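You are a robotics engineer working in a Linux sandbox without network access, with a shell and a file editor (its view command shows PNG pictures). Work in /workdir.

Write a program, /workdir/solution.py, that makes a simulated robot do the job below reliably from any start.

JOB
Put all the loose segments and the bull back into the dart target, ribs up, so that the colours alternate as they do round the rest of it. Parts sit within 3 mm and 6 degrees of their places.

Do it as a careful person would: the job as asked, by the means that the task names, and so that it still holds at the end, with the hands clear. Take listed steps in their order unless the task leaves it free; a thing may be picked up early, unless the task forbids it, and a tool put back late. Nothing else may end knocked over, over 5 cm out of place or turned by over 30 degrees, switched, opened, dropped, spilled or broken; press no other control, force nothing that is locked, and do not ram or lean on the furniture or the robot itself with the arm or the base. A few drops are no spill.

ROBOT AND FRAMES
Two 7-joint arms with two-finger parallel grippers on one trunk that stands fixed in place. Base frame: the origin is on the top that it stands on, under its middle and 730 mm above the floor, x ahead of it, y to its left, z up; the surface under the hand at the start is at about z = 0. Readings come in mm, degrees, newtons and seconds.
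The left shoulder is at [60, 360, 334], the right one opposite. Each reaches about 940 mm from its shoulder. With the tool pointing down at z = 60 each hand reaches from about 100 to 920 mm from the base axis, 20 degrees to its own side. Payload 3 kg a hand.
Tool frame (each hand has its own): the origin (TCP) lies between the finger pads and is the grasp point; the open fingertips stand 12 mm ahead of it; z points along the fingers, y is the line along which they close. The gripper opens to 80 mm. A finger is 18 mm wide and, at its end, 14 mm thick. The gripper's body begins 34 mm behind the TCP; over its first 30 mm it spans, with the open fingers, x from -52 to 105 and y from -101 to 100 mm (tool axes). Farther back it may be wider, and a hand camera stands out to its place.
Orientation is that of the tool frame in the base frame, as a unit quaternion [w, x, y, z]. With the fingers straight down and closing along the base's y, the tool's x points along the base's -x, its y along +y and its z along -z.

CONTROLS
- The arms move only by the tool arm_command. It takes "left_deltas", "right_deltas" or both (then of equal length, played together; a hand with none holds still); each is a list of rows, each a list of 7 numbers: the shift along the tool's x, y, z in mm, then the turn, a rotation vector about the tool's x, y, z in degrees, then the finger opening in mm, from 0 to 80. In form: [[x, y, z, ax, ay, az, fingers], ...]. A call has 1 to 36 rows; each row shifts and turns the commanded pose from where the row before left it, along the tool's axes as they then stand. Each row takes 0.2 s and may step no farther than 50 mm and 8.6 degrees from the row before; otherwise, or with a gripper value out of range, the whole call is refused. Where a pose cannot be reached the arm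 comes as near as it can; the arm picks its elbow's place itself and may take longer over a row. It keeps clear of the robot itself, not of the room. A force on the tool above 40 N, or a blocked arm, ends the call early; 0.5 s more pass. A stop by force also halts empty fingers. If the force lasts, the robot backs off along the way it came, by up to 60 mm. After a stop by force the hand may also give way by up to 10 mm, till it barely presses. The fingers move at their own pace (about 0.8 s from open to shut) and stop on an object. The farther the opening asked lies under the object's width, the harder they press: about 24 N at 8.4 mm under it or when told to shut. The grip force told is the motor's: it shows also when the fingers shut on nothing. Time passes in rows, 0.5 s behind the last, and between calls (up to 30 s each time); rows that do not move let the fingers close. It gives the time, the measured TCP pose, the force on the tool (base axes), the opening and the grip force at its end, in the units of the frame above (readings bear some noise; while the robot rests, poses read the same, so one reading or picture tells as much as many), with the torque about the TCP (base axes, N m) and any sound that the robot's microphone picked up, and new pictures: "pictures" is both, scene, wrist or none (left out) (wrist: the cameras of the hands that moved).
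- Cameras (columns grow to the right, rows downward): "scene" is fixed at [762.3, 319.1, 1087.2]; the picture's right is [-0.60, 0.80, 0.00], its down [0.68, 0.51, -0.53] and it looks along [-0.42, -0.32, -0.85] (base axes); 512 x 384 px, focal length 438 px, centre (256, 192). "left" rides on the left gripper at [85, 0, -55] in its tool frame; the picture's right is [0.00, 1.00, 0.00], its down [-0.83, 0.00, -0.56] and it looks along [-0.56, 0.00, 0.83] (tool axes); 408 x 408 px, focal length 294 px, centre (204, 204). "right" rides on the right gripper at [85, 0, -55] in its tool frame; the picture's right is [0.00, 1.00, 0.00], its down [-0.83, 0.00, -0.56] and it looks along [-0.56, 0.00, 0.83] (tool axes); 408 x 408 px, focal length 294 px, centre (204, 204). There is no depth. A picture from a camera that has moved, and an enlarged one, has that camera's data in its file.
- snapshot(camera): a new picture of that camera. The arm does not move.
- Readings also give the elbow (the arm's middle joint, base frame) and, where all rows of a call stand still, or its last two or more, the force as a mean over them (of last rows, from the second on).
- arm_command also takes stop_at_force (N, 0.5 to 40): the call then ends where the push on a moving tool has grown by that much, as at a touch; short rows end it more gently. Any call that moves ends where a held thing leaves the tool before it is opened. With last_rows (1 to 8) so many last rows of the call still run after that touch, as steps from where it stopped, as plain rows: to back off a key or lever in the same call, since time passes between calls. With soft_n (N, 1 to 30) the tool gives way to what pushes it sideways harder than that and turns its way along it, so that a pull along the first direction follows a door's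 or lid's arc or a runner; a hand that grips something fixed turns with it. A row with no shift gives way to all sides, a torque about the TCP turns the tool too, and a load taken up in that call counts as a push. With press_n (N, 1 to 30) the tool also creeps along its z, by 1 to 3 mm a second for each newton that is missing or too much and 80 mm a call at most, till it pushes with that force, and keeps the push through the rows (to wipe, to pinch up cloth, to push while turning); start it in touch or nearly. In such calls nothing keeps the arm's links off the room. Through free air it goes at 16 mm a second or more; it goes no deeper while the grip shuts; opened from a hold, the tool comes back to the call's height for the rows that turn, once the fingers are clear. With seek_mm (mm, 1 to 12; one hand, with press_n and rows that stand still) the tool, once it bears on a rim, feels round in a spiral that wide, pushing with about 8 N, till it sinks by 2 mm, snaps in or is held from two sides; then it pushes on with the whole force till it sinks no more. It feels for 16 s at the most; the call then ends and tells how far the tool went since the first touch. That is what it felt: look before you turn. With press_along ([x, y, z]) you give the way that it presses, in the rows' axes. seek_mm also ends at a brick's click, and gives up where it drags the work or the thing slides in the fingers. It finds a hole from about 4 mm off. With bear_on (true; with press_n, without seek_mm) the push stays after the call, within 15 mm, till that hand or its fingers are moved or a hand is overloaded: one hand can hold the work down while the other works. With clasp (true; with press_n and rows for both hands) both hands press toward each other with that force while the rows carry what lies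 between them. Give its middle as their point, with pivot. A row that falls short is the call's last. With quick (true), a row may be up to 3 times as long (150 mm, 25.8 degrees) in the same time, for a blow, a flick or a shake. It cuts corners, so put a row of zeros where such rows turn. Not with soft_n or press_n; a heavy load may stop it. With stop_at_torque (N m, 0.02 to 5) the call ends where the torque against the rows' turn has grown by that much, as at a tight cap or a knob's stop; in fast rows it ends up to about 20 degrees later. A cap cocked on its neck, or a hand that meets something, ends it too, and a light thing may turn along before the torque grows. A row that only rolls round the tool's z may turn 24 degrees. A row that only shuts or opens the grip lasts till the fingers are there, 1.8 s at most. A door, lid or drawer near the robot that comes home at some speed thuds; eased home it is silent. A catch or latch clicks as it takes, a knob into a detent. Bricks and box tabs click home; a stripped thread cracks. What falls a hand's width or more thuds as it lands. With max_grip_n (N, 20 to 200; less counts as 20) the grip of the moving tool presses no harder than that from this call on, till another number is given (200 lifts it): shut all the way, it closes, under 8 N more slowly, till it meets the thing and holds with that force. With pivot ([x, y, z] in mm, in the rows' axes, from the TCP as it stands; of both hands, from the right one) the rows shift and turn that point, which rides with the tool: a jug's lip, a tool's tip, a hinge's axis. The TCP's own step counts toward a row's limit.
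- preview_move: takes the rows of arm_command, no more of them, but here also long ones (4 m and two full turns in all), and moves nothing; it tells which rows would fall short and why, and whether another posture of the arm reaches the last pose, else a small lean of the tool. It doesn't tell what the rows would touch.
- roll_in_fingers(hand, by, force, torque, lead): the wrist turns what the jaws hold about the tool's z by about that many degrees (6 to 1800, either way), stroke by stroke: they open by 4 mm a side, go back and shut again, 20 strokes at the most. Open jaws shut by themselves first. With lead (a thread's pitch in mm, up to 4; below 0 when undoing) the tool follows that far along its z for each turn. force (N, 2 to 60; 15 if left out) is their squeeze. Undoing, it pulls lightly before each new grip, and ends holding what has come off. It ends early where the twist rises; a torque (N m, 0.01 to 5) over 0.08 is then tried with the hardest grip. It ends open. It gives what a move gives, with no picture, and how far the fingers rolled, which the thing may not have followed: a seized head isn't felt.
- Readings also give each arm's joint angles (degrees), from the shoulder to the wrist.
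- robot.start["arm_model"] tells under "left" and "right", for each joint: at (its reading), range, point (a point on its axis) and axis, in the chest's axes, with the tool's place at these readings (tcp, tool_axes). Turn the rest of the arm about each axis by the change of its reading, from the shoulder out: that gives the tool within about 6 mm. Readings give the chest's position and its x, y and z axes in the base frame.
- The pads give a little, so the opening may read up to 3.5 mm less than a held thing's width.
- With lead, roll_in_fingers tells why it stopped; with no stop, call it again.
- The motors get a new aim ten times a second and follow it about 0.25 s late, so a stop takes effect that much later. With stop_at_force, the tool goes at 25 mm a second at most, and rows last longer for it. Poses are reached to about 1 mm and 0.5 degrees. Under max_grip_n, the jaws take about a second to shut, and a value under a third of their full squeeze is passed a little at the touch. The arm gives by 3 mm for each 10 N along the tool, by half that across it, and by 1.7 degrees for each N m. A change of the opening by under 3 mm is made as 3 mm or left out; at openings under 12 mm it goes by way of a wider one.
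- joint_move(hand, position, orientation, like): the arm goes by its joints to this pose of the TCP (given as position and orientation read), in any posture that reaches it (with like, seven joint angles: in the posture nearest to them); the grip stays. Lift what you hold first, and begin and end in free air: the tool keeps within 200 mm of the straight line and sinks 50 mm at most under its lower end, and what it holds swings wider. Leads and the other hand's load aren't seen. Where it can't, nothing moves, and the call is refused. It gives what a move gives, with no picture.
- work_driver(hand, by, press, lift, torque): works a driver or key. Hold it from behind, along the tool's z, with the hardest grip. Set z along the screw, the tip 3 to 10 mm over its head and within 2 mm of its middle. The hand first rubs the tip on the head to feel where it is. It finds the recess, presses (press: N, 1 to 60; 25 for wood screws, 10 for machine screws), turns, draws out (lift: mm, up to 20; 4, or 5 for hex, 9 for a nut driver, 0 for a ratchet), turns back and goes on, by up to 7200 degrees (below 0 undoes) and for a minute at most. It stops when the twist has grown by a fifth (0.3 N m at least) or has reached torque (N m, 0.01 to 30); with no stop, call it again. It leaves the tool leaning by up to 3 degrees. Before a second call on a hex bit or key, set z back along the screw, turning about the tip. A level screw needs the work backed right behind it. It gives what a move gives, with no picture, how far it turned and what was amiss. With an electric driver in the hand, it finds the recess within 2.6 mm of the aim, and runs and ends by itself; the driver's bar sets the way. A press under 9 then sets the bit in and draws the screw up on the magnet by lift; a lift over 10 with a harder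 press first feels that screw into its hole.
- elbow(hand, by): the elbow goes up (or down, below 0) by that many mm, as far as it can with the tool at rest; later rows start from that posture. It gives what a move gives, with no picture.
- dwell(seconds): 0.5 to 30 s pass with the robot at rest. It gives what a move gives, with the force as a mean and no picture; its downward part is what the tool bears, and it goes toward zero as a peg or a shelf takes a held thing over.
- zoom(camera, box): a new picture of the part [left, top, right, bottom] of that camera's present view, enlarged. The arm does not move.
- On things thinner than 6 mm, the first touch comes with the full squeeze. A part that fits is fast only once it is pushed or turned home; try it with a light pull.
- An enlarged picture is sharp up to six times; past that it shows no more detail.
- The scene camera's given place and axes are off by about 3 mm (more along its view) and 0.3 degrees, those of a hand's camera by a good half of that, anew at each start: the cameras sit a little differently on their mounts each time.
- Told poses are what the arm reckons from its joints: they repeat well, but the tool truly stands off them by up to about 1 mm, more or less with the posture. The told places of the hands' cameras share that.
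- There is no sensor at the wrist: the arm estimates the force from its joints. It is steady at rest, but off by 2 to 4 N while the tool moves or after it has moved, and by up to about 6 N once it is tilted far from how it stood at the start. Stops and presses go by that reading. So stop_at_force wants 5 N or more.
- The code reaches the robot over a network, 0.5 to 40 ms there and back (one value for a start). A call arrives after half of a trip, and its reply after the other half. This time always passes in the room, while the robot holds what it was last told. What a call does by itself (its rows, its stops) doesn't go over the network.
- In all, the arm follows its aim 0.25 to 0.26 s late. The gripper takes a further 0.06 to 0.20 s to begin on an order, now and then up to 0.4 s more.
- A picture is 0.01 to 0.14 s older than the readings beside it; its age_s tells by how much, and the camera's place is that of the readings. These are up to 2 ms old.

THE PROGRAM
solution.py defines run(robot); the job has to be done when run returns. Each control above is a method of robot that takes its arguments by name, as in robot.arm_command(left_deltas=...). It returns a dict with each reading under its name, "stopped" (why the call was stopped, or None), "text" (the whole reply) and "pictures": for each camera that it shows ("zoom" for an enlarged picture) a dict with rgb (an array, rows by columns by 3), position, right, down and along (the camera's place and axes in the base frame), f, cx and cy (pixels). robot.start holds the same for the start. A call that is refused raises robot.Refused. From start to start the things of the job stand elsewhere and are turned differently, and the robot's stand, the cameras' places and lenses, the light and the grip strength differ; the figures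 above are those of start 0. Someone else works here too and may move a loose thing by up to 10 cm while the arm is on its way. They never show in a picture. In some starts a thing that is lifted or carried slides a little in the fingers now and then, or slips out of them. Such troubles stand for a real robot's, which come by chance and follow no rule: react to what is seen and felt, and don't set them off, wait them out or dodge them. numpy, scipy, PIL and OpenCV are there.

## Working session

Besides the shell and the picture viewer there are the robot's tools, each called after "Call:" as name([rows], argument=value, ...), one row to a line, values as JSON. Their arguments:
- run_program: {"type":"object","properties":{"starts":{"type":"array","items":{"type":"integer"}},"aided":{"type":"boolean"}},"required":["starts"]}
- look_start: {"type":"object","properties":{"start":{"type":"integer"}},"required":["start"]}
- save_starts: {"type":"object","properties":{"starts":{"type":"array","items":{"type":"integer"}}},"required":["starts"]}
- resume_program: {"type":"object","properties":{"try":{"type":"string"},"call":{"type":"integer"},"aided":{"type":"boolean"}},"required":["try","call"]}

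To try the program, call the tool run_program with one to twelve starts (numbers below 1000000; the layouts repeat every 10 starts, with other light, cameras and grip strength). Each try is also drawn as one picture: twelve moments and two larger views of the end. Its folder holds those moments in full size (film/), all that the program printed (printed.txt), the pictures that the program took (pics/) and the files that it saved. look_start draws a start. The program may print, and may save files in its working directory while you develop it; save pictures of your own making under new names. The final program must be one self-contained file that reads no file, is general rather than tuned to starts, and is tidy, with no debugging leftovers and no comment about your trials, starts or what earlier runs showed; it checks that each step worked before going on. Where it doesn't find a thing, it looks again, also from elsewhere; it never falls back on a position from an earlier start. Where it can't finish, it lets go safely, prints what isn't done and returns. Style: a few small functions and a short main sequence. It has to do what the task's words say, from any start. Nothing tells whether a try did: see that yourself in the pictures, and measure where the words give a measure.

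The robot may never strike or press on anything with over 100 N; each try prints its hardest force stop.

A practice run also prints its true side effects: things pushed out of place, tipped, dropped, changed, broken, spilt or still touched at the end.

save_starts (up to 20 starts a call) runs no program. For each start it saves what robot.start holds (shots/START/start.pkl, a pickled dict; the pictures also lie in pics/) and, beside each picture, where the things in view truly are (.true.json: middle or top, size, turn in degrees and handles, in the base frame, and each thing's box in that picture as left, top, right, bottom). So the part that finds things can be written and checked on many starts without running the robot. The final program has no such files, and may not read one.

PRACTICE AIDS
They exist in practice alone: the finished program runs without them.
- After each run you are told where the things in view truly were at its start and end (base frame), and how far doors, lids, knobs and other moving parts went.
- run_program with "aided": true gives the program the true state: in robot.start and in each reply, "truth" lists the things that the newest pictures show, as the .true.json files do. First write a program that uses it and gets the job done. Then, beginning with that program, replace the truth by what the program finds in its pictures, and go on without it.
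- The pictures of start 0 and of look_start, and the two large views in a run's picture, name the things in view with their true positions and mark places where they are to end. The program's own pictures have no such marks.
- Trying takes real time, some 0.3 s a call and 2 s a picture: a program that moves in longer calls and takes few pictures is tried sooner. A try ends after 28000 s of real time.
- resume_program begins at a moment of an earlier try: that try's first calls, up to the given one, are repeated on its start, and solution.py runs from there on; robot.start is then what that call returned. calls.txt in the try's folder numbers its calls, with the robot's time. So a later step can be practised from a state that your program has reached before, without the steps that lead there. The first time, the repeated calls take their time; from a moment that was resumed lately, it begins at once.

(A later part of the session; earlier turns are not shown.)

```bash
cd /workdir; cat src/a_base.py src/b_*.py src/c_*.py
```

```text
"""Puts the loose segments and the bull back into the dart target.

Lengths are in mm and angles in degrees. A pose is a 4 x 4 matrix, in the base frame unless said otherwise.
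"""
from contextlib import suppress
from copy import copy
from dataclasses import dataclass, field

import cv2
import numpy as np
from numpy.linalg import inv, norm
from scipy.ndimage import map_coordinates
from scipy.signal import fftconvolve
from scipy.spatial.transform import Rotation


# ---------------------------------------------------------------- poses

def shift(x=0.0, y=0.0, z=0.0):
    pose = np.tile(np.eye(4), (*np.broadcast(x, y, z).shape, 1, 1))
    pose[..., 0, 3], pose[..., 1, 3], pose[..., 2, 3] = x, y, z
    return pose


def turn(x=0.0, y=0.0, z=0.0):
    """The pose that turns by this rotation vector."""
    vectors = np.stack(np.broadcast_arrays(x, y, z), -1).astype(float)
    pose = shift(0 * vectors[..., 0])
    turns = Rotation.from_rotvec(vectors.reshape(-1, 3), degrees=True)
    pose[..., :3, :3] = turns.as_matrix().reshape(*vectors.shape, 3)
    return pose


def turn_of(pose):
    return Rotation.from_matrix(pose[..., :3, :3]).as_rotvec(degrees=True)


def heading(pose):
    return np.degrees(np.arctan2(pose[..., 1, 0], pose[..., 0, 0]))


def standing(x, y, z, yaw):
    return shift(x, y, z) @ turn(z=yaw)


def pointing_down(yaw, lean):
    """A tool that points down, with its camera toward yaw, and leans its fingers that way."""
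    return turn(z=yaw) @ turn(x=180) @ turn(y=lean)


def moved(pose, points):
    return points @ np.swapaxes(pose[..., :3, :3], -1, -2) + pose[..., None, :3, 3]


def unit(vectors):
    return vectors / (norm(vectors, axis=-1, keepdims=True) + 1e-12)


def angle(a, b):
    return np.degrees(np.arccos(np.clip((unit(a) * unit(b)).sum(-1), -1, 1)))


def apart(a, b):
    """The level distance between two poses."""
    return norm(a[:2, 3] - b[:2, 3])


def gap(a, b):
    """The least distance between two sets of balls (x, y, z, radius)."""
    b = np.swapaxes(b, -1, -2)
    p, q = a[..., :3], b[..., :3, :]
    squares = (p * p).sum(-1, keepdims=True) + (q * q).sum(-2, keepdims=True) - 2 * p @ q
    return (np.sqrt(abs(squares)) - a[..., 3:] - b[..., 3:, :]).min((-1, -2))


# ---------------------------------------------------------------- the robot's shape

# Balls (x, y, z, radius) round a hand in the tool's frame, round the left arm's foot, and round the pole between the arms.
HAND = np.array([(0, y, z, 29) for y in (-75, -38, 0, 38, 75) for z in (-60, -88)] + [(0, y, -50, 17) for y in (-84, 84)]
                + [(x, y, z, 4) for x, z in ((-48, -49), (-48, -72), (101, -66), (101, -85)) for y in (-11, 11)]
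                + [(80, 0, -70, 18), (50, 0, -75, 14), (-32, 0, -60, 18)]
                + [(0, y, -125, 28) for y in (-68, 68)] + [(0, 0, -z, 48) for z in (120, 160, 200, 245)], float)
FOOT = np.array([(x, -6, z, 62) for x in (4.5, -65) for z in range(15, 150, 26)]
                + [(0, 0, z, 57) for z in (185, 230, 280, 334)], float)
POLE = np.array([(0, 0, 15, 70), (0, 0, 45, 68)] + [(x, 0, 105, 33) for x in (-80, -45, -10, 25, 60)]
                + [(16 - 0.2 * z, 0, z, 23) for z in range(150, 900, 30)], float)
FROM_ARMS, FROM_POLE = 41, 9
ROOM = np.array([(-330, -830), (900, 900)])      # the arms keep between these corners
# Points on the side of the gripper's body and camera that may come near the table, and round the shut fingers.
UNDERSIDE = np.array([(x, y, z) for x in (-24, 24) for y in range(-100, 101, 12) for z in (-36, -62)]
                     + [(x, y, z) for x, z in ((-52, -45), (-52, -70), (45, -62), (60, -62), (75, -56), (88, -52),
                                               (105, -62), (105, -80)) for y in (-14, 0, 14)], float)
FINGERS = np.array([(x, y, z) for x in (-9, 0, 9) for y in (-14, -7, -0.1, 0.1, 7, 14) for z in (12, 0, -12, -24)])
CAMERA, SIGHT = np.array([85, 0, -55]), unit(np.array([-0.56, 0, 0.83]))


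def finger_points(opening):
    return FINGERS + np.multiply.outer(opening, np.sign(FINGERS) * [0, 0.5, 0])


def hand_balls(tools, opening):
    """The balls round the fingertips and the hand at these poses of the tool."""
    opening = np.broadcast_to(opening, len(tools))[:, None, None]
    tips = np.array([(0, -6, 5, 9), (0, 6, 5, 9)]) + opening * [(0, -0.5, 0, 0), (0, 0.5, 0, 0)]
    balls = np.concatenate([tips, np.tile(HAND, (len(tools), 1, 1))], 1)
    return np.concatenate([moved(tools, balls[..., :3]), balls[..., 3:]], 2)


def crowding(room):
    return (np.clip(25 - room, 0, None) / 12) ** 2


class Chain:
    """An arm's kinematics, and its shape as balls. Joint angles come in rows, one for each posture."""

    def __init__(self, start, name):
        model, chest = start["arm_model"][name], np.array(start["chest position"])
        self.at, self.limits = np.array(model["at"]), np.array(model["range"]).T
        self.limits[0, 3] = 30                     # the elbow is straight there
        self.points, self.axes = np.array(model["point"]) + chest, unit(np.array(model["axis"]))
        self.tool = shift(*(model["tcp"] + chest))
        self.tool[:3, :3] = Rotation.from_matrix(np.transpose(model["tool_axes"])).as_matrix()
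        self.shoulder, self.mirror = self.points[0], self.axes[0, 2]
        self.foot = FOOT * [1, np.sign(self.shoulder[1]), 1, 1] + [*self.shoulder[:2], 0, 0]

    def forward(self, q):
        """The tool's poses, and each joint's point and axis."""
        angles = np.radians(np.atleast_2d(q) - self.at)[..., None, None]
        cross = np.cross(np.eye(3), self.axes[:, None])
        steps = np.tile(np.eye(4), (len(angles), 7, 1, 1))
        steps[..., :3, :3] += np.sin(angles) * cross + (1 - np.cos(angles)) * (cross @ cross)
        steps[..., :3, 3:] = (np.eye(3) - steps[..., :3, :3]) @ self.points[..., None]
        for joint in range(1, 7):
            steps[:, joint] = steps[:, joint - 1] @ steps[:, joint]
        axes = (steps[..., :3, :3] @ self.axes[..., None])[..., 0]
        return steps[:, -1] @ self.tool, moved(steps, self.points[:, None])[:, :, 0], axes

    def inverse(self, poses, q):
        """The postures near q that reach the poses, and whether they do."""
        for _ in range(25):
            tool, points, axes = self.forward(q)
            miss = np.c_[(poses - tool)[..., :3, 3] / 300, np.radians(turn_of(poses @ inv(tool)))]
            rates = np.concatenate([np.cross(axes, tool[:, None, :3, 3] - points) / 300, axes], 2)
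            square = np.swapaxes(rates, 1, 2) @ rates + 1e-3 * np.eye(6)
            step = np.degrees(rates @ np.linalg.solve(square, miss[..., None]))[..., 0]
            q = np.clip(q + step / np.maximum(1, abs(step).max(1, keepdims=True) / 25), *self.limits)
            if abs(step).max() < 0.01:
                break
        return q, norm(miss, axis=1) < 0.003

    def guesses(self, poses, swing):
        """Rough postures for the poses, with the elbow swung out by that much."""
        wrist = poses[:, :3, 3] - 240 * poses[:, :3, 2] - self.shoulder
        q = np.tile([0.0, 10, swing, 130, 0, 40, 0], (len(poses), 1))
        q[:, 0] = self.mirror * np.degrees(np.arctan2(wrist[:, 1], wrist[:, 0])) - swing
        tool, _, axes = self.forward(q)
        roll, middle = np.sign(axes[:, 6, 2]) * (heading(poses) - heading(tool)), self.limits[:, 6].mean()
        q[:, 6] = (roll - middle + 180) % 360 - 180 + middle
        return q

    def balls(self, q, opening):
        """The balls round the upper arm, the elbow and forearm, the wrist, and the hand."""
        tool, points, axes = self.forward(q)
        shoulder, upper, elbow, wrist = np.swapaxes(points[:, 1:5], 0, 1)
        ahead, side = axes[:, 4] * self.mirror, axes[:, 5] * self.mirror
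        links = ([(shoulder + k * axes[:, 1], 58) for k in (-72, 72)]
                 + [(shoulder + k * (upper - shoulder), 58) for k in (0.2, 0.4, 0.6)],
                 [(shoulder + 0.8 * (upper - shoulder), 58)] + [(elbow + k * axes[:, 3], 58) for k in (-55, 55)]
                 + [(wrist - back * ahead + out * side, radius) for back, out, radius in
                    ((330, 0, 58), (270, 0, 58), (215, 20, 50), (160, 60, 36), (110, 75, 34), (60, 80, 38))],
                 [(wrist + 78 * side, 52), (wrist, 54)])
        links = [np.stack([np.c_[at, np.full(len(at), radius)] for at, radius in link], 1) for link in links]
        return *links, hand_balls(tool, opening)

    def clearance(self, q, opening, other):
        """The room to spare from the arm itself, the other arm's balls, the pole and the surroundings."""
        upper, fore, wrist, hand = self.balls(q, opening)
        far = np.concatenate([wrist, hand], 1)
        outer = np.concatenate([fore, far], 1)
        whole = np.concatenate([upper, outer], 1)
        inside = np.minimum(whole[..., :2] - ROOM[0], ROOM[1] - whole[..., :2]) - whole[..., 3:]
        return np.min([gap(whole, other) - FROM_ARMS, gap(outer, self.foot) - FROM_ARMS, gap(whole, POLE) - FROM_POLE,
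                       gap(far, upper) - FROM_ARMS, gap(hand[:, :-4], fore) - 10, inside.min((1, 2)),
                       (fore[..., 2] - fore[..., 3]).min(1) - 60, (wrist[..., 2] - wrist[..., 3]).min(1) - 60], 0)

    def strain(self, q, opening, other):
        """How awkward the postures are; infinite where they are of no use."""
        slack = np.minimum(q - self.limits[0], self.limits[1] - q)
        room = self.clearance(q, opening, other)
        strain = crowding(slack).sum(1) + crowding(room) + ((q[:, [2, 4]] / 70) ** 2).sum(1)
        return np.where((slack.min(1) > 5.5) & (room > 0), strain, np.inf)


# ---------------------------------------------------------------- moving an arm

PARKED = np.array([28.0, -55, -45, 135, -35, 90, 20])
OVER_ALL = 46                                      # nothing on the table or the board stands as high as this


class Trouble(Exception):
    """A step didn't work."""


class Arm(Chain):
    """An arm of the robot. `aim` is its commanded pose, `pose` the measured one."""

    def __init__(self, robot, name):
        super().__init__(robot.start, name)
        self.robot, self.name, self.other = robot, name, None
        self.random = np.random.default_rng(0)
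        self.opening, self.load, self.mounts = 80, np.empty((0, 3)), []
        self.note(robot.start)
        self.aim = self.pose

    def note(self, reply):
        self.q, self.width = np.array(reply[self.name + "_joint angles"]), reply[self.name + "_grip_width"]
        self.pose = shift(*reply[self.name + "_position"])
        self.pose[:3, :3] = Rotation.from_quat(np.roll(reply[self.name + "_orientation"], -1)).as_matrix()

    def call(self, control, goal, **arguments):
        """Runs a control and tells whether the tool got to the goal."""
        try:
            reply = getattr(self.robot, control)(**arguments)
        except self.robot.Refused as refusal:
            raise Trouble(f"{control} was refused: {refusal}") from None
        self.note(reply)
        miss = inv(goal) @ self.pose
        arrived = not reply["stopped"] and norm(miss[:3, 3]) < 3 and norm(turn_of(miss)) < 2
        self.aim = goal if arrived else self.pose
        if len(self.load) and self.width < 4:
            raise Trouble("the part slipped out")
        return arrived

    def slide(self, goal, opening=None, step=25, **options):
        """Moves the tool along a straight line."""
        self.opening = self.opening if opening is None else opening
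        way = inv(self.aim) @ goal
        count = min(36, int(max(norm(way[:3, 3]) / step, norm(turn_of(way)) / 6)) + 1)
        poses = [shift(*k * way[:3, 3]) @ turn(*k * turn_of(way)) for k in np.linspace(0, 1, count + 1)]
        steps = inv(poses[:-1]) @ poses[1:]
        rows = np.c_[steps[:, :3, 3], turn_of(steps), np.full(count, self.opening)].tolist()
        return self.call("arm_command", goal, **{self.name + "_deltas": rows}, **options)

    def touch(self, goal):
        """Moves slowly, and no farther than to a touch. The force is noisy, so a stop has to come twice to count."""
        for _ in range(5):
            before = self.pose
            arrived = self.slide(goal, step=3, stop_at_force=5)
            if arrived or norm((self.pose - before)[:3, 3]) < 1.5:
                break
        return arrived

    def seek(self):
        """Presses downward and feels round till what the fingers hold sinks."""
        self.call("arm_command", self.aim, **{self.name + "_deltas": [[0] * 6 + [self.opening]] * 3}, press_n=6,
                  seek_mm=4, press_along=(-self.pose[2, :3]).tolist())
        self.aim = self.pose

    def grip(self, opening):
        if opening != self.opening:
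            self.slide(self.aim, opening)

    def release(self, rise):
        self.load = self.load[:0]
        self.grip(min(80, max(self.width + 7, 14)))
        self.slide(shift(z=rise) @ self.pose)

    def body(self, q):
        return np.vstack([link[0] for link in self.balls(q, 80)] + [self.foot])

    def postures(self, poses, opening=80, lift=0):
        """For each pose the least strain to work there, and the posture for it `lift` higher up."""
        other, count, swings = self.other.body(PARKED), len(poses), (0, -45, 45, -90, 90)
        q = np.vstack([self.guesses(poses, swing) for swing in swings])
        strain, poses, opening = np.zeros(len(q)), np.tile(poses, (len(swings), 1, 1)), np.resize(opening, len(q))
        for height in sorted({0, lift}):
            alive = np.isfinite(strain)
            if alive.any():
                q[alive], reached = self.inverse(shift(z=height) @ poses[alive], q[alive])
                worst = np.maximum(strain[alive], self.strain(q[alive], opening[alive], other))
                strain[alive] = np.where(reached, worst, np.inf)
        best = strain.reshape(-1, count).argmin(0) * count + np.arange(count)
        return strain[best], q[best]

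    def levelled(self, q, ends, shares, rise=0):
        """The postures near q whose tool has the height and lean that lie at these shares between two poses."""
        tool = self.forward(q)[0]
        wanted = ends[0, 2] + shares[:, None] * (ends[1, 2] - ends[0, 2])
        up = unit(wanted[:, :3])
        turns = unit(np.cross(up, tool[:, 2, :3])) * angle(up, tool[:, 2, :3])[:, None]
        tool[:, :3, :3] = tool[:, :3, :3] @ Rotation.from_rotvec(turns, degrees=True).as_matrix()
        tool[:, 2, 3] = wanted[:, 3] + rise
        return self.inverse(tool, q)[0]

    def leg(self, start, end):
        """Postures that lead from one posture to another without touching anything, or None."""
        ends, other = self.forward([start, end])[0], self.other.body(self.other.q)
        points = np.vstack([UNDERSIDE, finger_points(self.opening), self.load])
        floor = min(OVER_ALL, moved(ends, points)[..., 2].min() - 3)
        least = min(0, self.clearance([start, end], self.opening, other).min() - 1)
        for count in (1, 2, 3, 5):
            shares = np.linspace(0, 1, count + 1)
            stops = self.levelled(start + shares[:, None] * (end - start), ends, shares)
            stops[0], stops[-1] = start, end
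            q = np.vstack([np.linspace(a, b, int(abs(b - a).max() / 4) + 3) for a, b in zip(stops, stops[1:])])
            tool = self.forward(q)[0]
            leaning = angle(tool[:, None, 2, :3], ends[:, 2, :3]).sum(1)
            steady = tool[:, 2, 3].max() < ends[:, 2, 3].max() + 15 and leaning.max() < leaning[0] + 16
            if (moved(tool, points)[..., 2].min() > floor and (steady or not len(self.load))
                    and self.clearance(q, self.opening, other).min() > least):
                return list(stops[1:])
        return None

    def route(self, goal):
        """The direct way to a posture or, failing that, one by way of a posture farther and farther off it."""
        direct, ends = self.leg(self.q, goal), self.forward([self.q, goal])[0]
        if direct:
            return direct
        for spread in np.linspace(8, 60, 120):
            middle = np.clip((self.q + goal) / 2 + self.random.normal(0, spread, (1, 7)), *self.limits)
            middle = self.levelled(middle, ends, np.array([0.5]), self.random.uniform(0, 4 * spread))
            if np.isfinite(self.strain(middle, self.opening, self.other.body(self.other.q))[0]):
                first = self.leg(self.q, middle[0])
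                second = first and self.leg(middle[0], goal)
                if second:
                    return first + second
        raise Trouble(f"the {self.name} arm finds no clear way")

    def travel(self, q, pose=None):
        """Goes to a posture by the joints, after parking the other arm. Short stages keep to the way that was checked."""
        if q is not PARKED:
            self.other.park()
        stops = [self.q] + self.route(q)
        for stop in np.vstack([np.linspace(a, b, int(abs(b - a)[:6].max() / 35) + 2)[1:] for a, b in zip(stops, stops[1:])]):
            goal = pose if pose is not None and np.array_equal(stop, q) else self.forward(stop)[0][0]
            if not self.call("joint_move", goal, hand=self.name, position=goal[:3, 3].tolist(), like=stop.tolist(),
                             orientation=np.roll(Rotation.from_matrix(goal[:3, :3]).as_quat(), 1).tolist()):
                raise Trouble(f"the {self.name} arm was stopped on its way")

    def park(self):
        if abs(self.q - PARKED).max() > 8:
            self.travel(PARKED)

    def view(self):
        """A picture by the hand's camera, whose true place on the hand is told by where it sees the finger pads."""
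        view = View(self.robot.snapshot(camera=self.name)["pictures"][self.name])
        if self.width > 79.5:
            pads, found = fit(view, lambda *_: PADS, self.pose, (3, 3, 3, 0.2, 0.2, 0.2), 4, signed=True)
            if found > 0.7 or not self.mounts:
                self.mounts.append(inv(pads) @ view.camera)
        if self.mounts:
            view.place(self.pose @ np.median(self.mounts, 0))
        view.hide_fingers(self.pose, self.width)
        view.hide_balls(np.vstack([self.foot, self.other.foot, POLE]))
        return view

    def peer(self, point, offset):
        """Takes a picture of a point from about that far off it."""
        poses = np.array([pointing_down(yaw, lean) for yaw in range(0, 360, 20) for lean in range(-6, 75, 10)])
        askew = angle(poses[:, :3, :3] @ SIGHT, -np.array(offset))
        poses = shift(*point) @ poses[askew < 22] @ shift(*-(CAMERA + norm(offset) * SIGHT))
        strain, q = self.postures(poses)
        best = np.argmin(strain + askew[askew < 22] / 6)
        if not np.isfinite(strain[best]):
            raise Trouble(f"the {self.name} camera can't get there")
        self.travel(q[best], poses[best])
        self.grip(80)
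        return self.view()
```

```bash
cd /workdir; cat src/d_*.py src/f_*.py
```

```text
# ---------------------------------------------------------------- the board and its parts

SECTOR = 18
RIM, WALL_TOP, CELL_FLOOR, BODY, RIB_TOP = 224, 22, 8, 16, 26
ROUND_WALLS = ((9.5, 1.05), (23.1, 1.6), (106, 1), (124, 1), (179, 1), (197, 1))     # radius, half the thickness


def arc(radius, first, last, count):
    angles = np.radians(np.linspace(first, last, count))
    return radius * np.c_[np.cos(angles), np.sin(angles)]


def box(x, y):
    return np.array([(x, -y), (x, y), (-x, y), (-x, -y)], float) / 2


def at_height(outline, z):
    return np.c_[outline, np.full(len(outline), z)]


def subdivided(outline, step=2.0):
    return np.vstack([np.linspace(a, b, int(norm(b - a) / step) + 1, endpoint=False)
                      for a, b in zip(outline, np.roll(outline, -1, 0))])


def skin(outline, low, high):
    """Points 2 mm apart on a prism, each followed by its outward normal."""
    ahead, grid = np.roll(outline, -1, 0), np.mgrid[-59:60:2, -29:30:2].reshape(2, -1).T
    outward = np.cross(at_height(unit(ahead - outline), 0), [0, 0, 1])
    cap = grid[[cv2.pointPolygonTest(np.float32(outline), point, False) > 0 for point in grid.tolist()]]
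    return np.vstack([np.c_[at_height((outline + ahead) / 2, z), outward] for z in range(low + 1, high, 2)]
                     + [np.c_[at_height(cap, z), at_height(0 * cap, side)] for z, side in ((low, -1), (high, 1))])


def creases(outline, low, high):
    """Short pieces of a prism's edges: each one's middle, its run, and the normals of the two faces that meet there."""
    runs = at_height(np.roll(outline, -1, 0) - outline, 0)
    sides, up = np.cross(unit(runs), [0, 0, 1]), np.tile([0, 0, 1.0], (len(outline), 1))
    before = np.roll(sides, 1, 0)
    return np.vstack([np.c_[at_height(outline, z) + runs / 2, runs, sides, way * up] for z, way in ((0, -1), (high, 1)) if z >= low]
                     + [np.c_[at_height(outline, z), 2 * up, sides, before][angle(sides, before) > 35]
                        for z in range(low + 1, high, 2)])


class Shape:
    """A kind of part, made of upright prisms. Its origin lies under the middle of the rib, and x points outward."""

    def __init__(self, name, prisms, seat=0.0, grips=(), bore=0):
        self.name, self.seat, self.round = name, seat, not seat
        self.grips = grips or range(0, 360, 45)    # the tool's yaws at which the fingers fit between the ribs
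        self.prisms = [(subdivided(outline), low, high) for outline, low, high in prisms]
        self.corners = [np.vstack([at_height(outline, low), at_height(outline, high)]) for outline, low, high in prisms]
        self.handle, self.height = prisms[-1][0], prisms[-1][2]
        points, self.creases = (np.random.default_rng(0).permutation(np.vstack([pieces(*prism) for prism in self.prisms]))
                                for pieces in (skin, creases))
        joint = (points[:, 2] == BODY) & (abs(points[:, :2]) < self.handle.max(0)).all(1)
        self.skin, self.normals = np.hsplit(points[~joint & (norm(points[:, :2], axis=1) > bore)], 2)
        self.middle = (self.skin.min(0) + self.skin.max(0)) / 2

    def span(self, yaw):
        """How wide the rib is in this direction."""
        return np.ptp(self.handle @ arc(1, yaw, yaw, 1)[0])

    def edges(self, view, pose):
        """Points on the edges that the camera sees, the directions of these, and which points lie on the outline."""
        eye, found = moved(inv(pose), view.eye[None])[0], []
        for index, (outline, low, high) in enumerate(self.prisms):
            along = at_height(unit(np.roll(outline, -1, 0) - outline), 0)
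            middles = (outline + np.roll(outline, -1, 0)) / 2
            facing = np.cross(eye - at_height(middles, 0), along)[:, 2] > 0
            sets = [(at_height(middles, z)[facing | seen], along[facing | seen], (facing != seen)[facing | seen])
                    for z, seen in ((low, eye[2] < low), (high, eye[2] > high))[index:]]
            limb = facing != np.roll(facing, 1)
            upright = limb | facing & ((along * np.roll(along, 1, 0)).sum(1) < 0.8)
            sets += [(at_height(outline[upright], z), np.tile([0, 0, 1.0], (upright.sum(), 1)), limb[upright])
                     for z in np.arange(low + 2, high - 1, 2)]
            points, directions, outer = (np.concatenate(column) for column in zip(*sets))
            covered = np.zeros(len(points), bool)
            if len(self.prisms) > 1:
                covered = view.within(moved(pose, points), moved(pose, self.corners[1 - index]))
            hidden = covered & ((eye[2] > BODY) == (index == 0))
            found.append((points[~hidden], directions[~hidden], (outer & ~covered)[~hidden]))
        return [np.concatenate(column) for column in zip(*found)]


def segment(name, inner, outer, seat, rib, grips):
    outside, inside = (SECTOR / 2 - np.degrees(np.arcsin(1.55 / radius)) for radius in (outer, inner))
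    body = np.vstack([arc(outer, -outside, outside, 7), arc(inner, inside, -inside, 5)]) - [seat, 0]
    return Shape(name, [(body, 0, BODY), (box(*rib), BODY, RIB_TOP)], seat, grips)


def cylinder(name, radius, height, bore=0):
    return Shape(name, [(arc(radius, 0, 345, 24), 0, height)], bore=bore)


NARROW = segment("narrow segment", 25.3, 104.5, 76.5, (24, 8), (90, 270))
SHORT = segment("short ring segment", 107.5, 122.5, 115, (8, 20), (90, 270))
WIDE = segment("wide segment", 125.5, 177.5, 151.5, (24, 8), (0, 90, 180, 270))
LONG = segment("long ring segment", 180.5, 195.5, 188, (8, 20), (0, 90, 180, 270))
RING, PLUG, BLOCK = cylinder("bull ring", 20.9, 26, 11), cylinder("bull plug", 7.8, 36), cylinder("block", 17, 22)
SHAPES = {"yellow": (NARROW, WIDE), "black": (NARROW, WIDE), "green": (SHORT, LONG, RING), "red": (SHORT, LONG, PLUG)}


def wall_edges():
    """Points on both edges of the walls' tops, and directions that have the wall on their left."""
    points, directions = [], []
    for side in (1, -1):
        for radius, half in ROUND_WALLS:
            outward = at_height(arc(1, -5.5, 5.5, 1 + int(radius / 28)), 0)
            points.append(outward * (radius + side * half))
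            directions.append(side * np.cross([0, 0, 1], outward))
        radii = np.r_[34:102:7, 112, 118, 130:176:7, 185, 191]
        points.append(moved(turn(z=SECTOR / 2), np.c_[radii, np.full(len(radii), -side), 0 * radii]))
        directions.append(np.tile(side * turn(z=SECTOR / 2)[:3, 0], (len(radii), 1)))
    turns = turn(z=np.arange(0, 360, SECTOR))
    return (moved(turns, np.vstack(points)).reshape(-1, 3) + [0, 0, WALL_TOP],
            moved(turns, np.vstack(directions)).reshape(-1, 3))


def pad_edges():
    """The like for the dark pads of the wide open fingers, in the tool's frame."""
    ends = np.array([[(-8.8, 41, -5.5), (-8.8, 47.8, -5.5)], [(-7.8, 48.8, -5.5), (7.8, 48.8, -5.5)],
                     [(8.8, 49.7, -4.5), (8.8, 49.7, 8.3)], [(8.8, 48.7, 9.3), (8.8, 41, 9.3)]])
    points = np.linspace(ends[:, 0], ends[:, 1], 8).reshape(-1, 3)
    directions = np.tile(unit(ends[:, 1] - ends[:, 0]), (8, 1))
    return np.vstack([points * [1, -1, 1], points]), np.vstack([directions * [1, -1, 1], -directions]), np.ones(64, bool)


def wall_tops():
    """The corners of short pieces of the walls' tops."""
    pieces = [np.vstack([arc(radius - half, first, first + 6, 2), arc(radius + half, first, first + 6, 2)])
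              for radius, half in ROUND_WALLS for first in (-9, -3, 3)]
    pieces = [at_height(piece, WALL_TOP) for piece in pieces] + [moved(turn(z=SECTOR / 2), at_height(box(174, 2) + [110, 0], WALL_TOP))]
    return moved(turn(z=np.arange(0, 360, SECTOR)), np.vstack(pieces)).reshape(-1, 4, 3)


WALLS, WALL_TOPS, PADS = wall_edges(), wall_tops(), pad_edges()
DISC = np.vstack([at_height(arc(RIM, 0, 355, 72), z) for z in (0, WALL_TOP)])


@dataclass(eq=False)
class Thing:
    """A part or a block where it was last seen, or a cell and the part that belongs in it."""
    shape: Shape
    colour: str
    pose: np.ndarray
    score: float = 0.0                             # how clearly it was seen
    put_off: int = 0
    tries: int = 0
    failed: list = field(default_factory=list)     # the tool's axes in the grasps that didn't work

    def __str__(self):
        return f"{self.colour} {self.shape.name} at {self.pose[0, 3]:.0f}, {self.pose[1, 3]:.0f}"

    @property
    def middle(self):
        return moved(self.pose, self.shape.middle[None])[0]

    @property
    def stands(self):
        """Whether it's upright on the table."""
        return self.pose[2, 2] > 0.999 and self.pose[2, 3] < 1

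    def like(self, other):
        return self.shape is other.shape and self.colour == other.colour


class Relief:
    """How high the board and the things stand over each square mm of the table, with a margin round them."""

    def __init__(self, board, things, margin):
        heights, self.margin = np.zeros((ROOM[1] - ROOM[0])[::-1], np.uint8), margin
        floor = at_height(arc(ROUND_WALLS[-1][0], 0, 355, 72), CELL_FLOOR)
        for face in [DISC[72:], floor, *WALL_TOPS]:
            cv2.fillConvexPoly(heights, np.int32(16 * (moved(board, face)[:, :2] - ROOM[0])), face[0, 2], shift=4)
        points = np.vstack([moved(thing.pose, thing.shape.skin) for thing in things])
        np.maximum.at(heights, self.index(points), points[:, 2].clip(0).round().astype(np.uint8))
        heights = cv2.morphologyEx(heights, cv2.MORPH_CLOSE, np.ones((3, 3)))
        self.heights = cv2.dilate(heights, cv2.getStructuringElement(cv2.MORPH_ELLIPSE, (2 * margin + 1,) * 2))

    @staticmethod
    def index(points):
        return tuple(np.clip(points[..., k] - ROOM[0, k] + 0.5, 0, ROOM[1, k] - ROOM[0, k] - 1).astype(int) for k in (1, 0))

    def room(self, poses, points):
        """At each pose the height of each point over what stands there."""
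        points = moved(poses, points)
        return points[..., 2] - self.heights[self.index(points)]

    def admits(self, tools, opening):
        return (self.room(tools, UNDERSIDE) > 3).all(-1) & (self.room(tools, finger_points(opening)) > 0.5).all(-1)


# ---------------------------------------------------------------- planning

LIFT = 48                                          # a part is carried this far over where it stands
UP = shift(z=LIFT)
LEANS = (0, 13, 26, -13, -21)
FAIR = 10                                          # a move that costs more is a tight or a shaky one


@dataclass
class Grasp:
    """A way to hold a part. Its poses are the tool's, in the frame of the part or of the place that it goes to."""
    take: np.ndarray                               # before the fingers shut
    hold: np.ndarray                               # once they have centred the part
    put: np.ndarray
    width: float
    opening: float
    cost: float


@dataclass
class Move:
    """A part's way to a cell, or to a spot on the table from which it can be taken to one."""
    cost: float
    arm: Arm
    part: Thing
    grasp: Grasp
    goal: Thing
    postures: tuple                                # over the part and over the goal


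def top_grasps(shape):
    """The grasps by the top that fit between the ribs on the board, with the fingertips just clear of the body."""
    grasps = []
    for yaw in shape.grips:
        for lean in LEANS:
            corner, width = 9 * np.sign(lean), shape.span(yaw + 90)
            tool = (turn(z=yaw) @ shift(corner * (abs(lean) / 45 - 1), 0, shape.height - 9) @ pointing_down(0, lean)
                    @ shift(corner, 0, -12))
            grasps.append(Grasp(tool, tool, tool, width, width + 12, abs(lean) / 13))
    return grasps


def pinch(shape, tools):
    """Where on the tool's y the two pads meet a part, the lesser of their areas on it, and how askew they are."""
    x, y, z = np.moveaxis(moved(np.float32(inv(tools)), np.float32(shape.skin[:700])), 2, 0)
    between, facing = (abs(x) < 9) & (z < 11), np.float32(tools[:, :3, 1] @ shape.normals[:700].T)
    ends = [np.where(between, side * y, -99).max(1) for side in (1, -1)]
    areas = [(between & (z > -6) & (side * y > end[:, None] - 3) & (side * facing > 0.9)).mean(1)
             for side, end in zip((1, -1), ends)]
    axis = abs(tools[:, :3, 1])
    square = np.maximum(axis[:, 2], norm(axis[:, :2], axis=1)) if shape.round else axis.max(1)
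    return -ends[1], ends[0], 4 * len(shape.skin) * np.minimum(*areas), np.degrees(np.arccos(square.clip(0, 1)))


def righting(shape, holds):
    """For each hold, how the tool stands in the frame of a spot to leave the part as upright as it can, and the cost."""
    tools = pointing_down(0, np.arange(-42, 65, 4))
    ups = tools[:, 2, :3] @ np.swapaxes(holds[:, :3, :3], 1, 2)
    rest = (ups @ holds[:, :3, 3:])[..., 0] - (ups @ shape.skin[:100].T).min(-1)
    least = np.maximum(3 - moved(tools, UNDERSIDE)[..., 2].min(-1), 1 - moved(tools, FINGERS)[..., 2].min(-1))
    height = np.maximum(rest, least)
    tilt = np.degrees(np.arccos(np.clip(abs(ups[..., 2]) if shape.round else ups[..., 2], -1, 1)))
    cost = tilt / 4 + (height - rest) / 2 + angle(tools[:, 2, :3], np.array([0, 0, -1])) / 26
    best = np.arange(len(holds)), cost.argmin(1)
    parts = tools[best[1]] @ inv(holds)
    return inv(standing(*parts[:, :2, 3].T, -height[best], heading(parts))) @ tools[best[1]], cost[best]


def rate(part, relief, robot, tools):
    """The fields of the grasps with these poses of the tool, and by how much each is short of room."""
    takes = inv(part.pose) @ tools
    low, high, area, askew = pinch(part.shape, takes)
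    aside, opening = (low + high) / 2, 2 * np.maximum(high, -low).clip(0) + 3 * relief.margin
    holds = takes @ shift(y=aside.clip(-40, 40))
    balls = np.concatenate([hand_balls(lift @ tools, opening) for lift in (shift(), UP)], 1)
    room, (puts, cost) = gap(balls, robot), righting(part.shape, holds)
    cost += (120 / (area + 1) + askew / 3 + norm((part.pose @ holds)[:, :2, 3] - part.middle[:2], axis=1) / 12
             + abs(aside) / 5 + abs(tools[:, 2, 0]) * 2 + abs(tools[:, 2, 1]) * 8)
    lacks = [-room, (20 - area) / 4, opening - 80, 3 - relief.room(tools, UNDERSIDE).min(1),
             0.5 - relief.room(tools, finger_points(opening)).min(1)]
    return (takes, holds, puts, high - low, opening, cost), crowding(room), np.clip(lacks, 0, None).sum(0)


def any_grasps(part, relief, feet):
    """For each turn and lean of the tool a good grasp of a part, however it lies, found by jiggling the tool."""
    robot = np.vstack([feet + [0, 0, 0, FROM_ARMS], POLE + [0, 0, 0, FROM_POLE]])
    robot = robot[np.argsort(norm(robot[:, :3] - part.middle, axis=1) - robot[:, 3])[:14]]
    seeds = np.array([(heading(part.pose) + yaw, lean, 0, *part.middle + [0, 0, 12])
                      for yaw in range(0, 360, 30) for lean in range(-38, 60, 12)])
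    settings, leeway, random = seeds, np.array([15, 6, 25, 40, 40, 40]), np.random.default_rng(part.tries)

    def rated(settings):
        yaw, lean, roll, *place = settings.T
        return rate(part, relief, robot, shift(*place) @ pointing_down(yaw, lean) @ turn(x=roll))

    for spread in np.geomspace(8, 0.5, 60 // relief.margin):
        steps = random.normal(0, spread, (20, *seeds.shape)) * (random.random((20, *seeds.shape)) < 0.5)
        trials = np.clip(np.vstack([[settings], settings + steps]), seeds - leeway, seeds + leeway).reshape(-1, 6)
        fields, crowded, lack = rated(trials)
        best = (fields[-1].clip(0, 60) + crowded.clip(0, 5) + 6 * lack + 3 * (lack > 0)).reshape(-1, len(seeds)).argmin(0)
        settings = trials[best * len(seeds) + np.arange(len(seeds))]
    fields, _, lack = rated(settings)
    return [Grasp(*row) for row, short in zip(zip(*fields), lack) if not short]


def reach(arm, things, grasps, tool, relief=None):
    """For each thing and grasp the strain of the arm to "take" or to "put" there, and its posture over the thing."""
    tools = np.array([thing.pose for thing in things])[:, None] @ [getattr(grasp, tool) for grasp in grasps]
    opening = np.tile([grasp.opening if tool == "take" else grasp.width + 7 for grasp in grasps], (len(things), 1))
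    free = norm(tools[..., :2, 3] - arm.shoulder[:2], axis=-1) < 900
    if relief:
        free &= relief.admits(tools, opening)
    strain, q = np.full(free.shape, np.inf), np.zeros((*free.shape, 7))
    if free.any():
        strain[free], q[free] = arm.postures(tools[free], opening[free], LIFT)
    return strain, q


def cheapest(moves):
    return min((move for move in moves if move and np.isfinite(move.cost)), key=lambda move: move.cost, default=None)


def arm_move(arm, part, grasps, goals, reliefs, onward=0):
    """An arm's easiest move of a part to one of the goals. `onward` says how hard it is to go on from each."""
    strain, above = reach(arm, [part], grasps, "take", reliefs[0])
    strain = strain[0] + [grasp.cost + FAIR * sum(norm(axes - (part.pose @ grasp.take)[:3, :3]) < 0.4 for axes in part.failed)
                          for grasp in grasps]
    usable = [index for index in np.argsort(strain)[:8 if reliefs[1] else None] if np.isfinite(strain[index])]
    if not usable:
        return None
    more, q = reach(arm, goals, [grasps[index] for index in usable], "put", reliefs[1])
    total = strain[usable] + (more.T + onward).T
    goal, best = np.unravel_index(total.argmin(), total.shape)
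    return Move(total[goal, best], arm, part, grasps[usable[best]], goals[goal], (above[0, usable[best]], q[goal, best]))


def direct_move(arms, part, cells, relief):
    return cheapest(arm_move(arm, part, top_grasps(part.shape), cells, (relief, None)) for arm in arms)


def relay_move(arms, part, cells, reliefs, spots):
    """A move, with any grasp, to a spot from which one of the arms can take the part to a cell."""
    shape, tops = part.shape, top_grasps(part.shape)
    spots = [Thing(shape, part.colour, pose) for spot in spots for pose in standing(*spot, 0, np.arange(0, 360, 30))
             if reliefs[1].room(pose, shape.skin * [1.2, 1.2, 1]).min() >= 0]
    onward = np.full(len(spots), np.inf)
    for arm in arms:
        last = reach(arm, cells, tops, "put")[0].min(0) + [grasp.cost for grasp in tops]
        best = [index for index in np.argsort(last)[:4] if np.isfinite(last[index])]
        if best and spots:
            first = reach(arm, spots, [tops[index] for index in best], "take", reliefs[1])[0]
            onward = np.minimum(onward, (first + last[best]).min(1))
    onward += [(apart(spot.pose, part.pose) + apart(spot.pose, cells[0].pose)) / 300 for spot in spots]
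    good = np.flatnonzero(np.isfinite(onward))
    grasps = any_grasps(part, reliefs[0], np.vstack([arm.foot for arm in arms]))
    return cheapest(arm_move(arm, part, grasps, [spots[index] for index in good], reliefs, onward[good])
                    for arm in arms if grasps and len(good))
```

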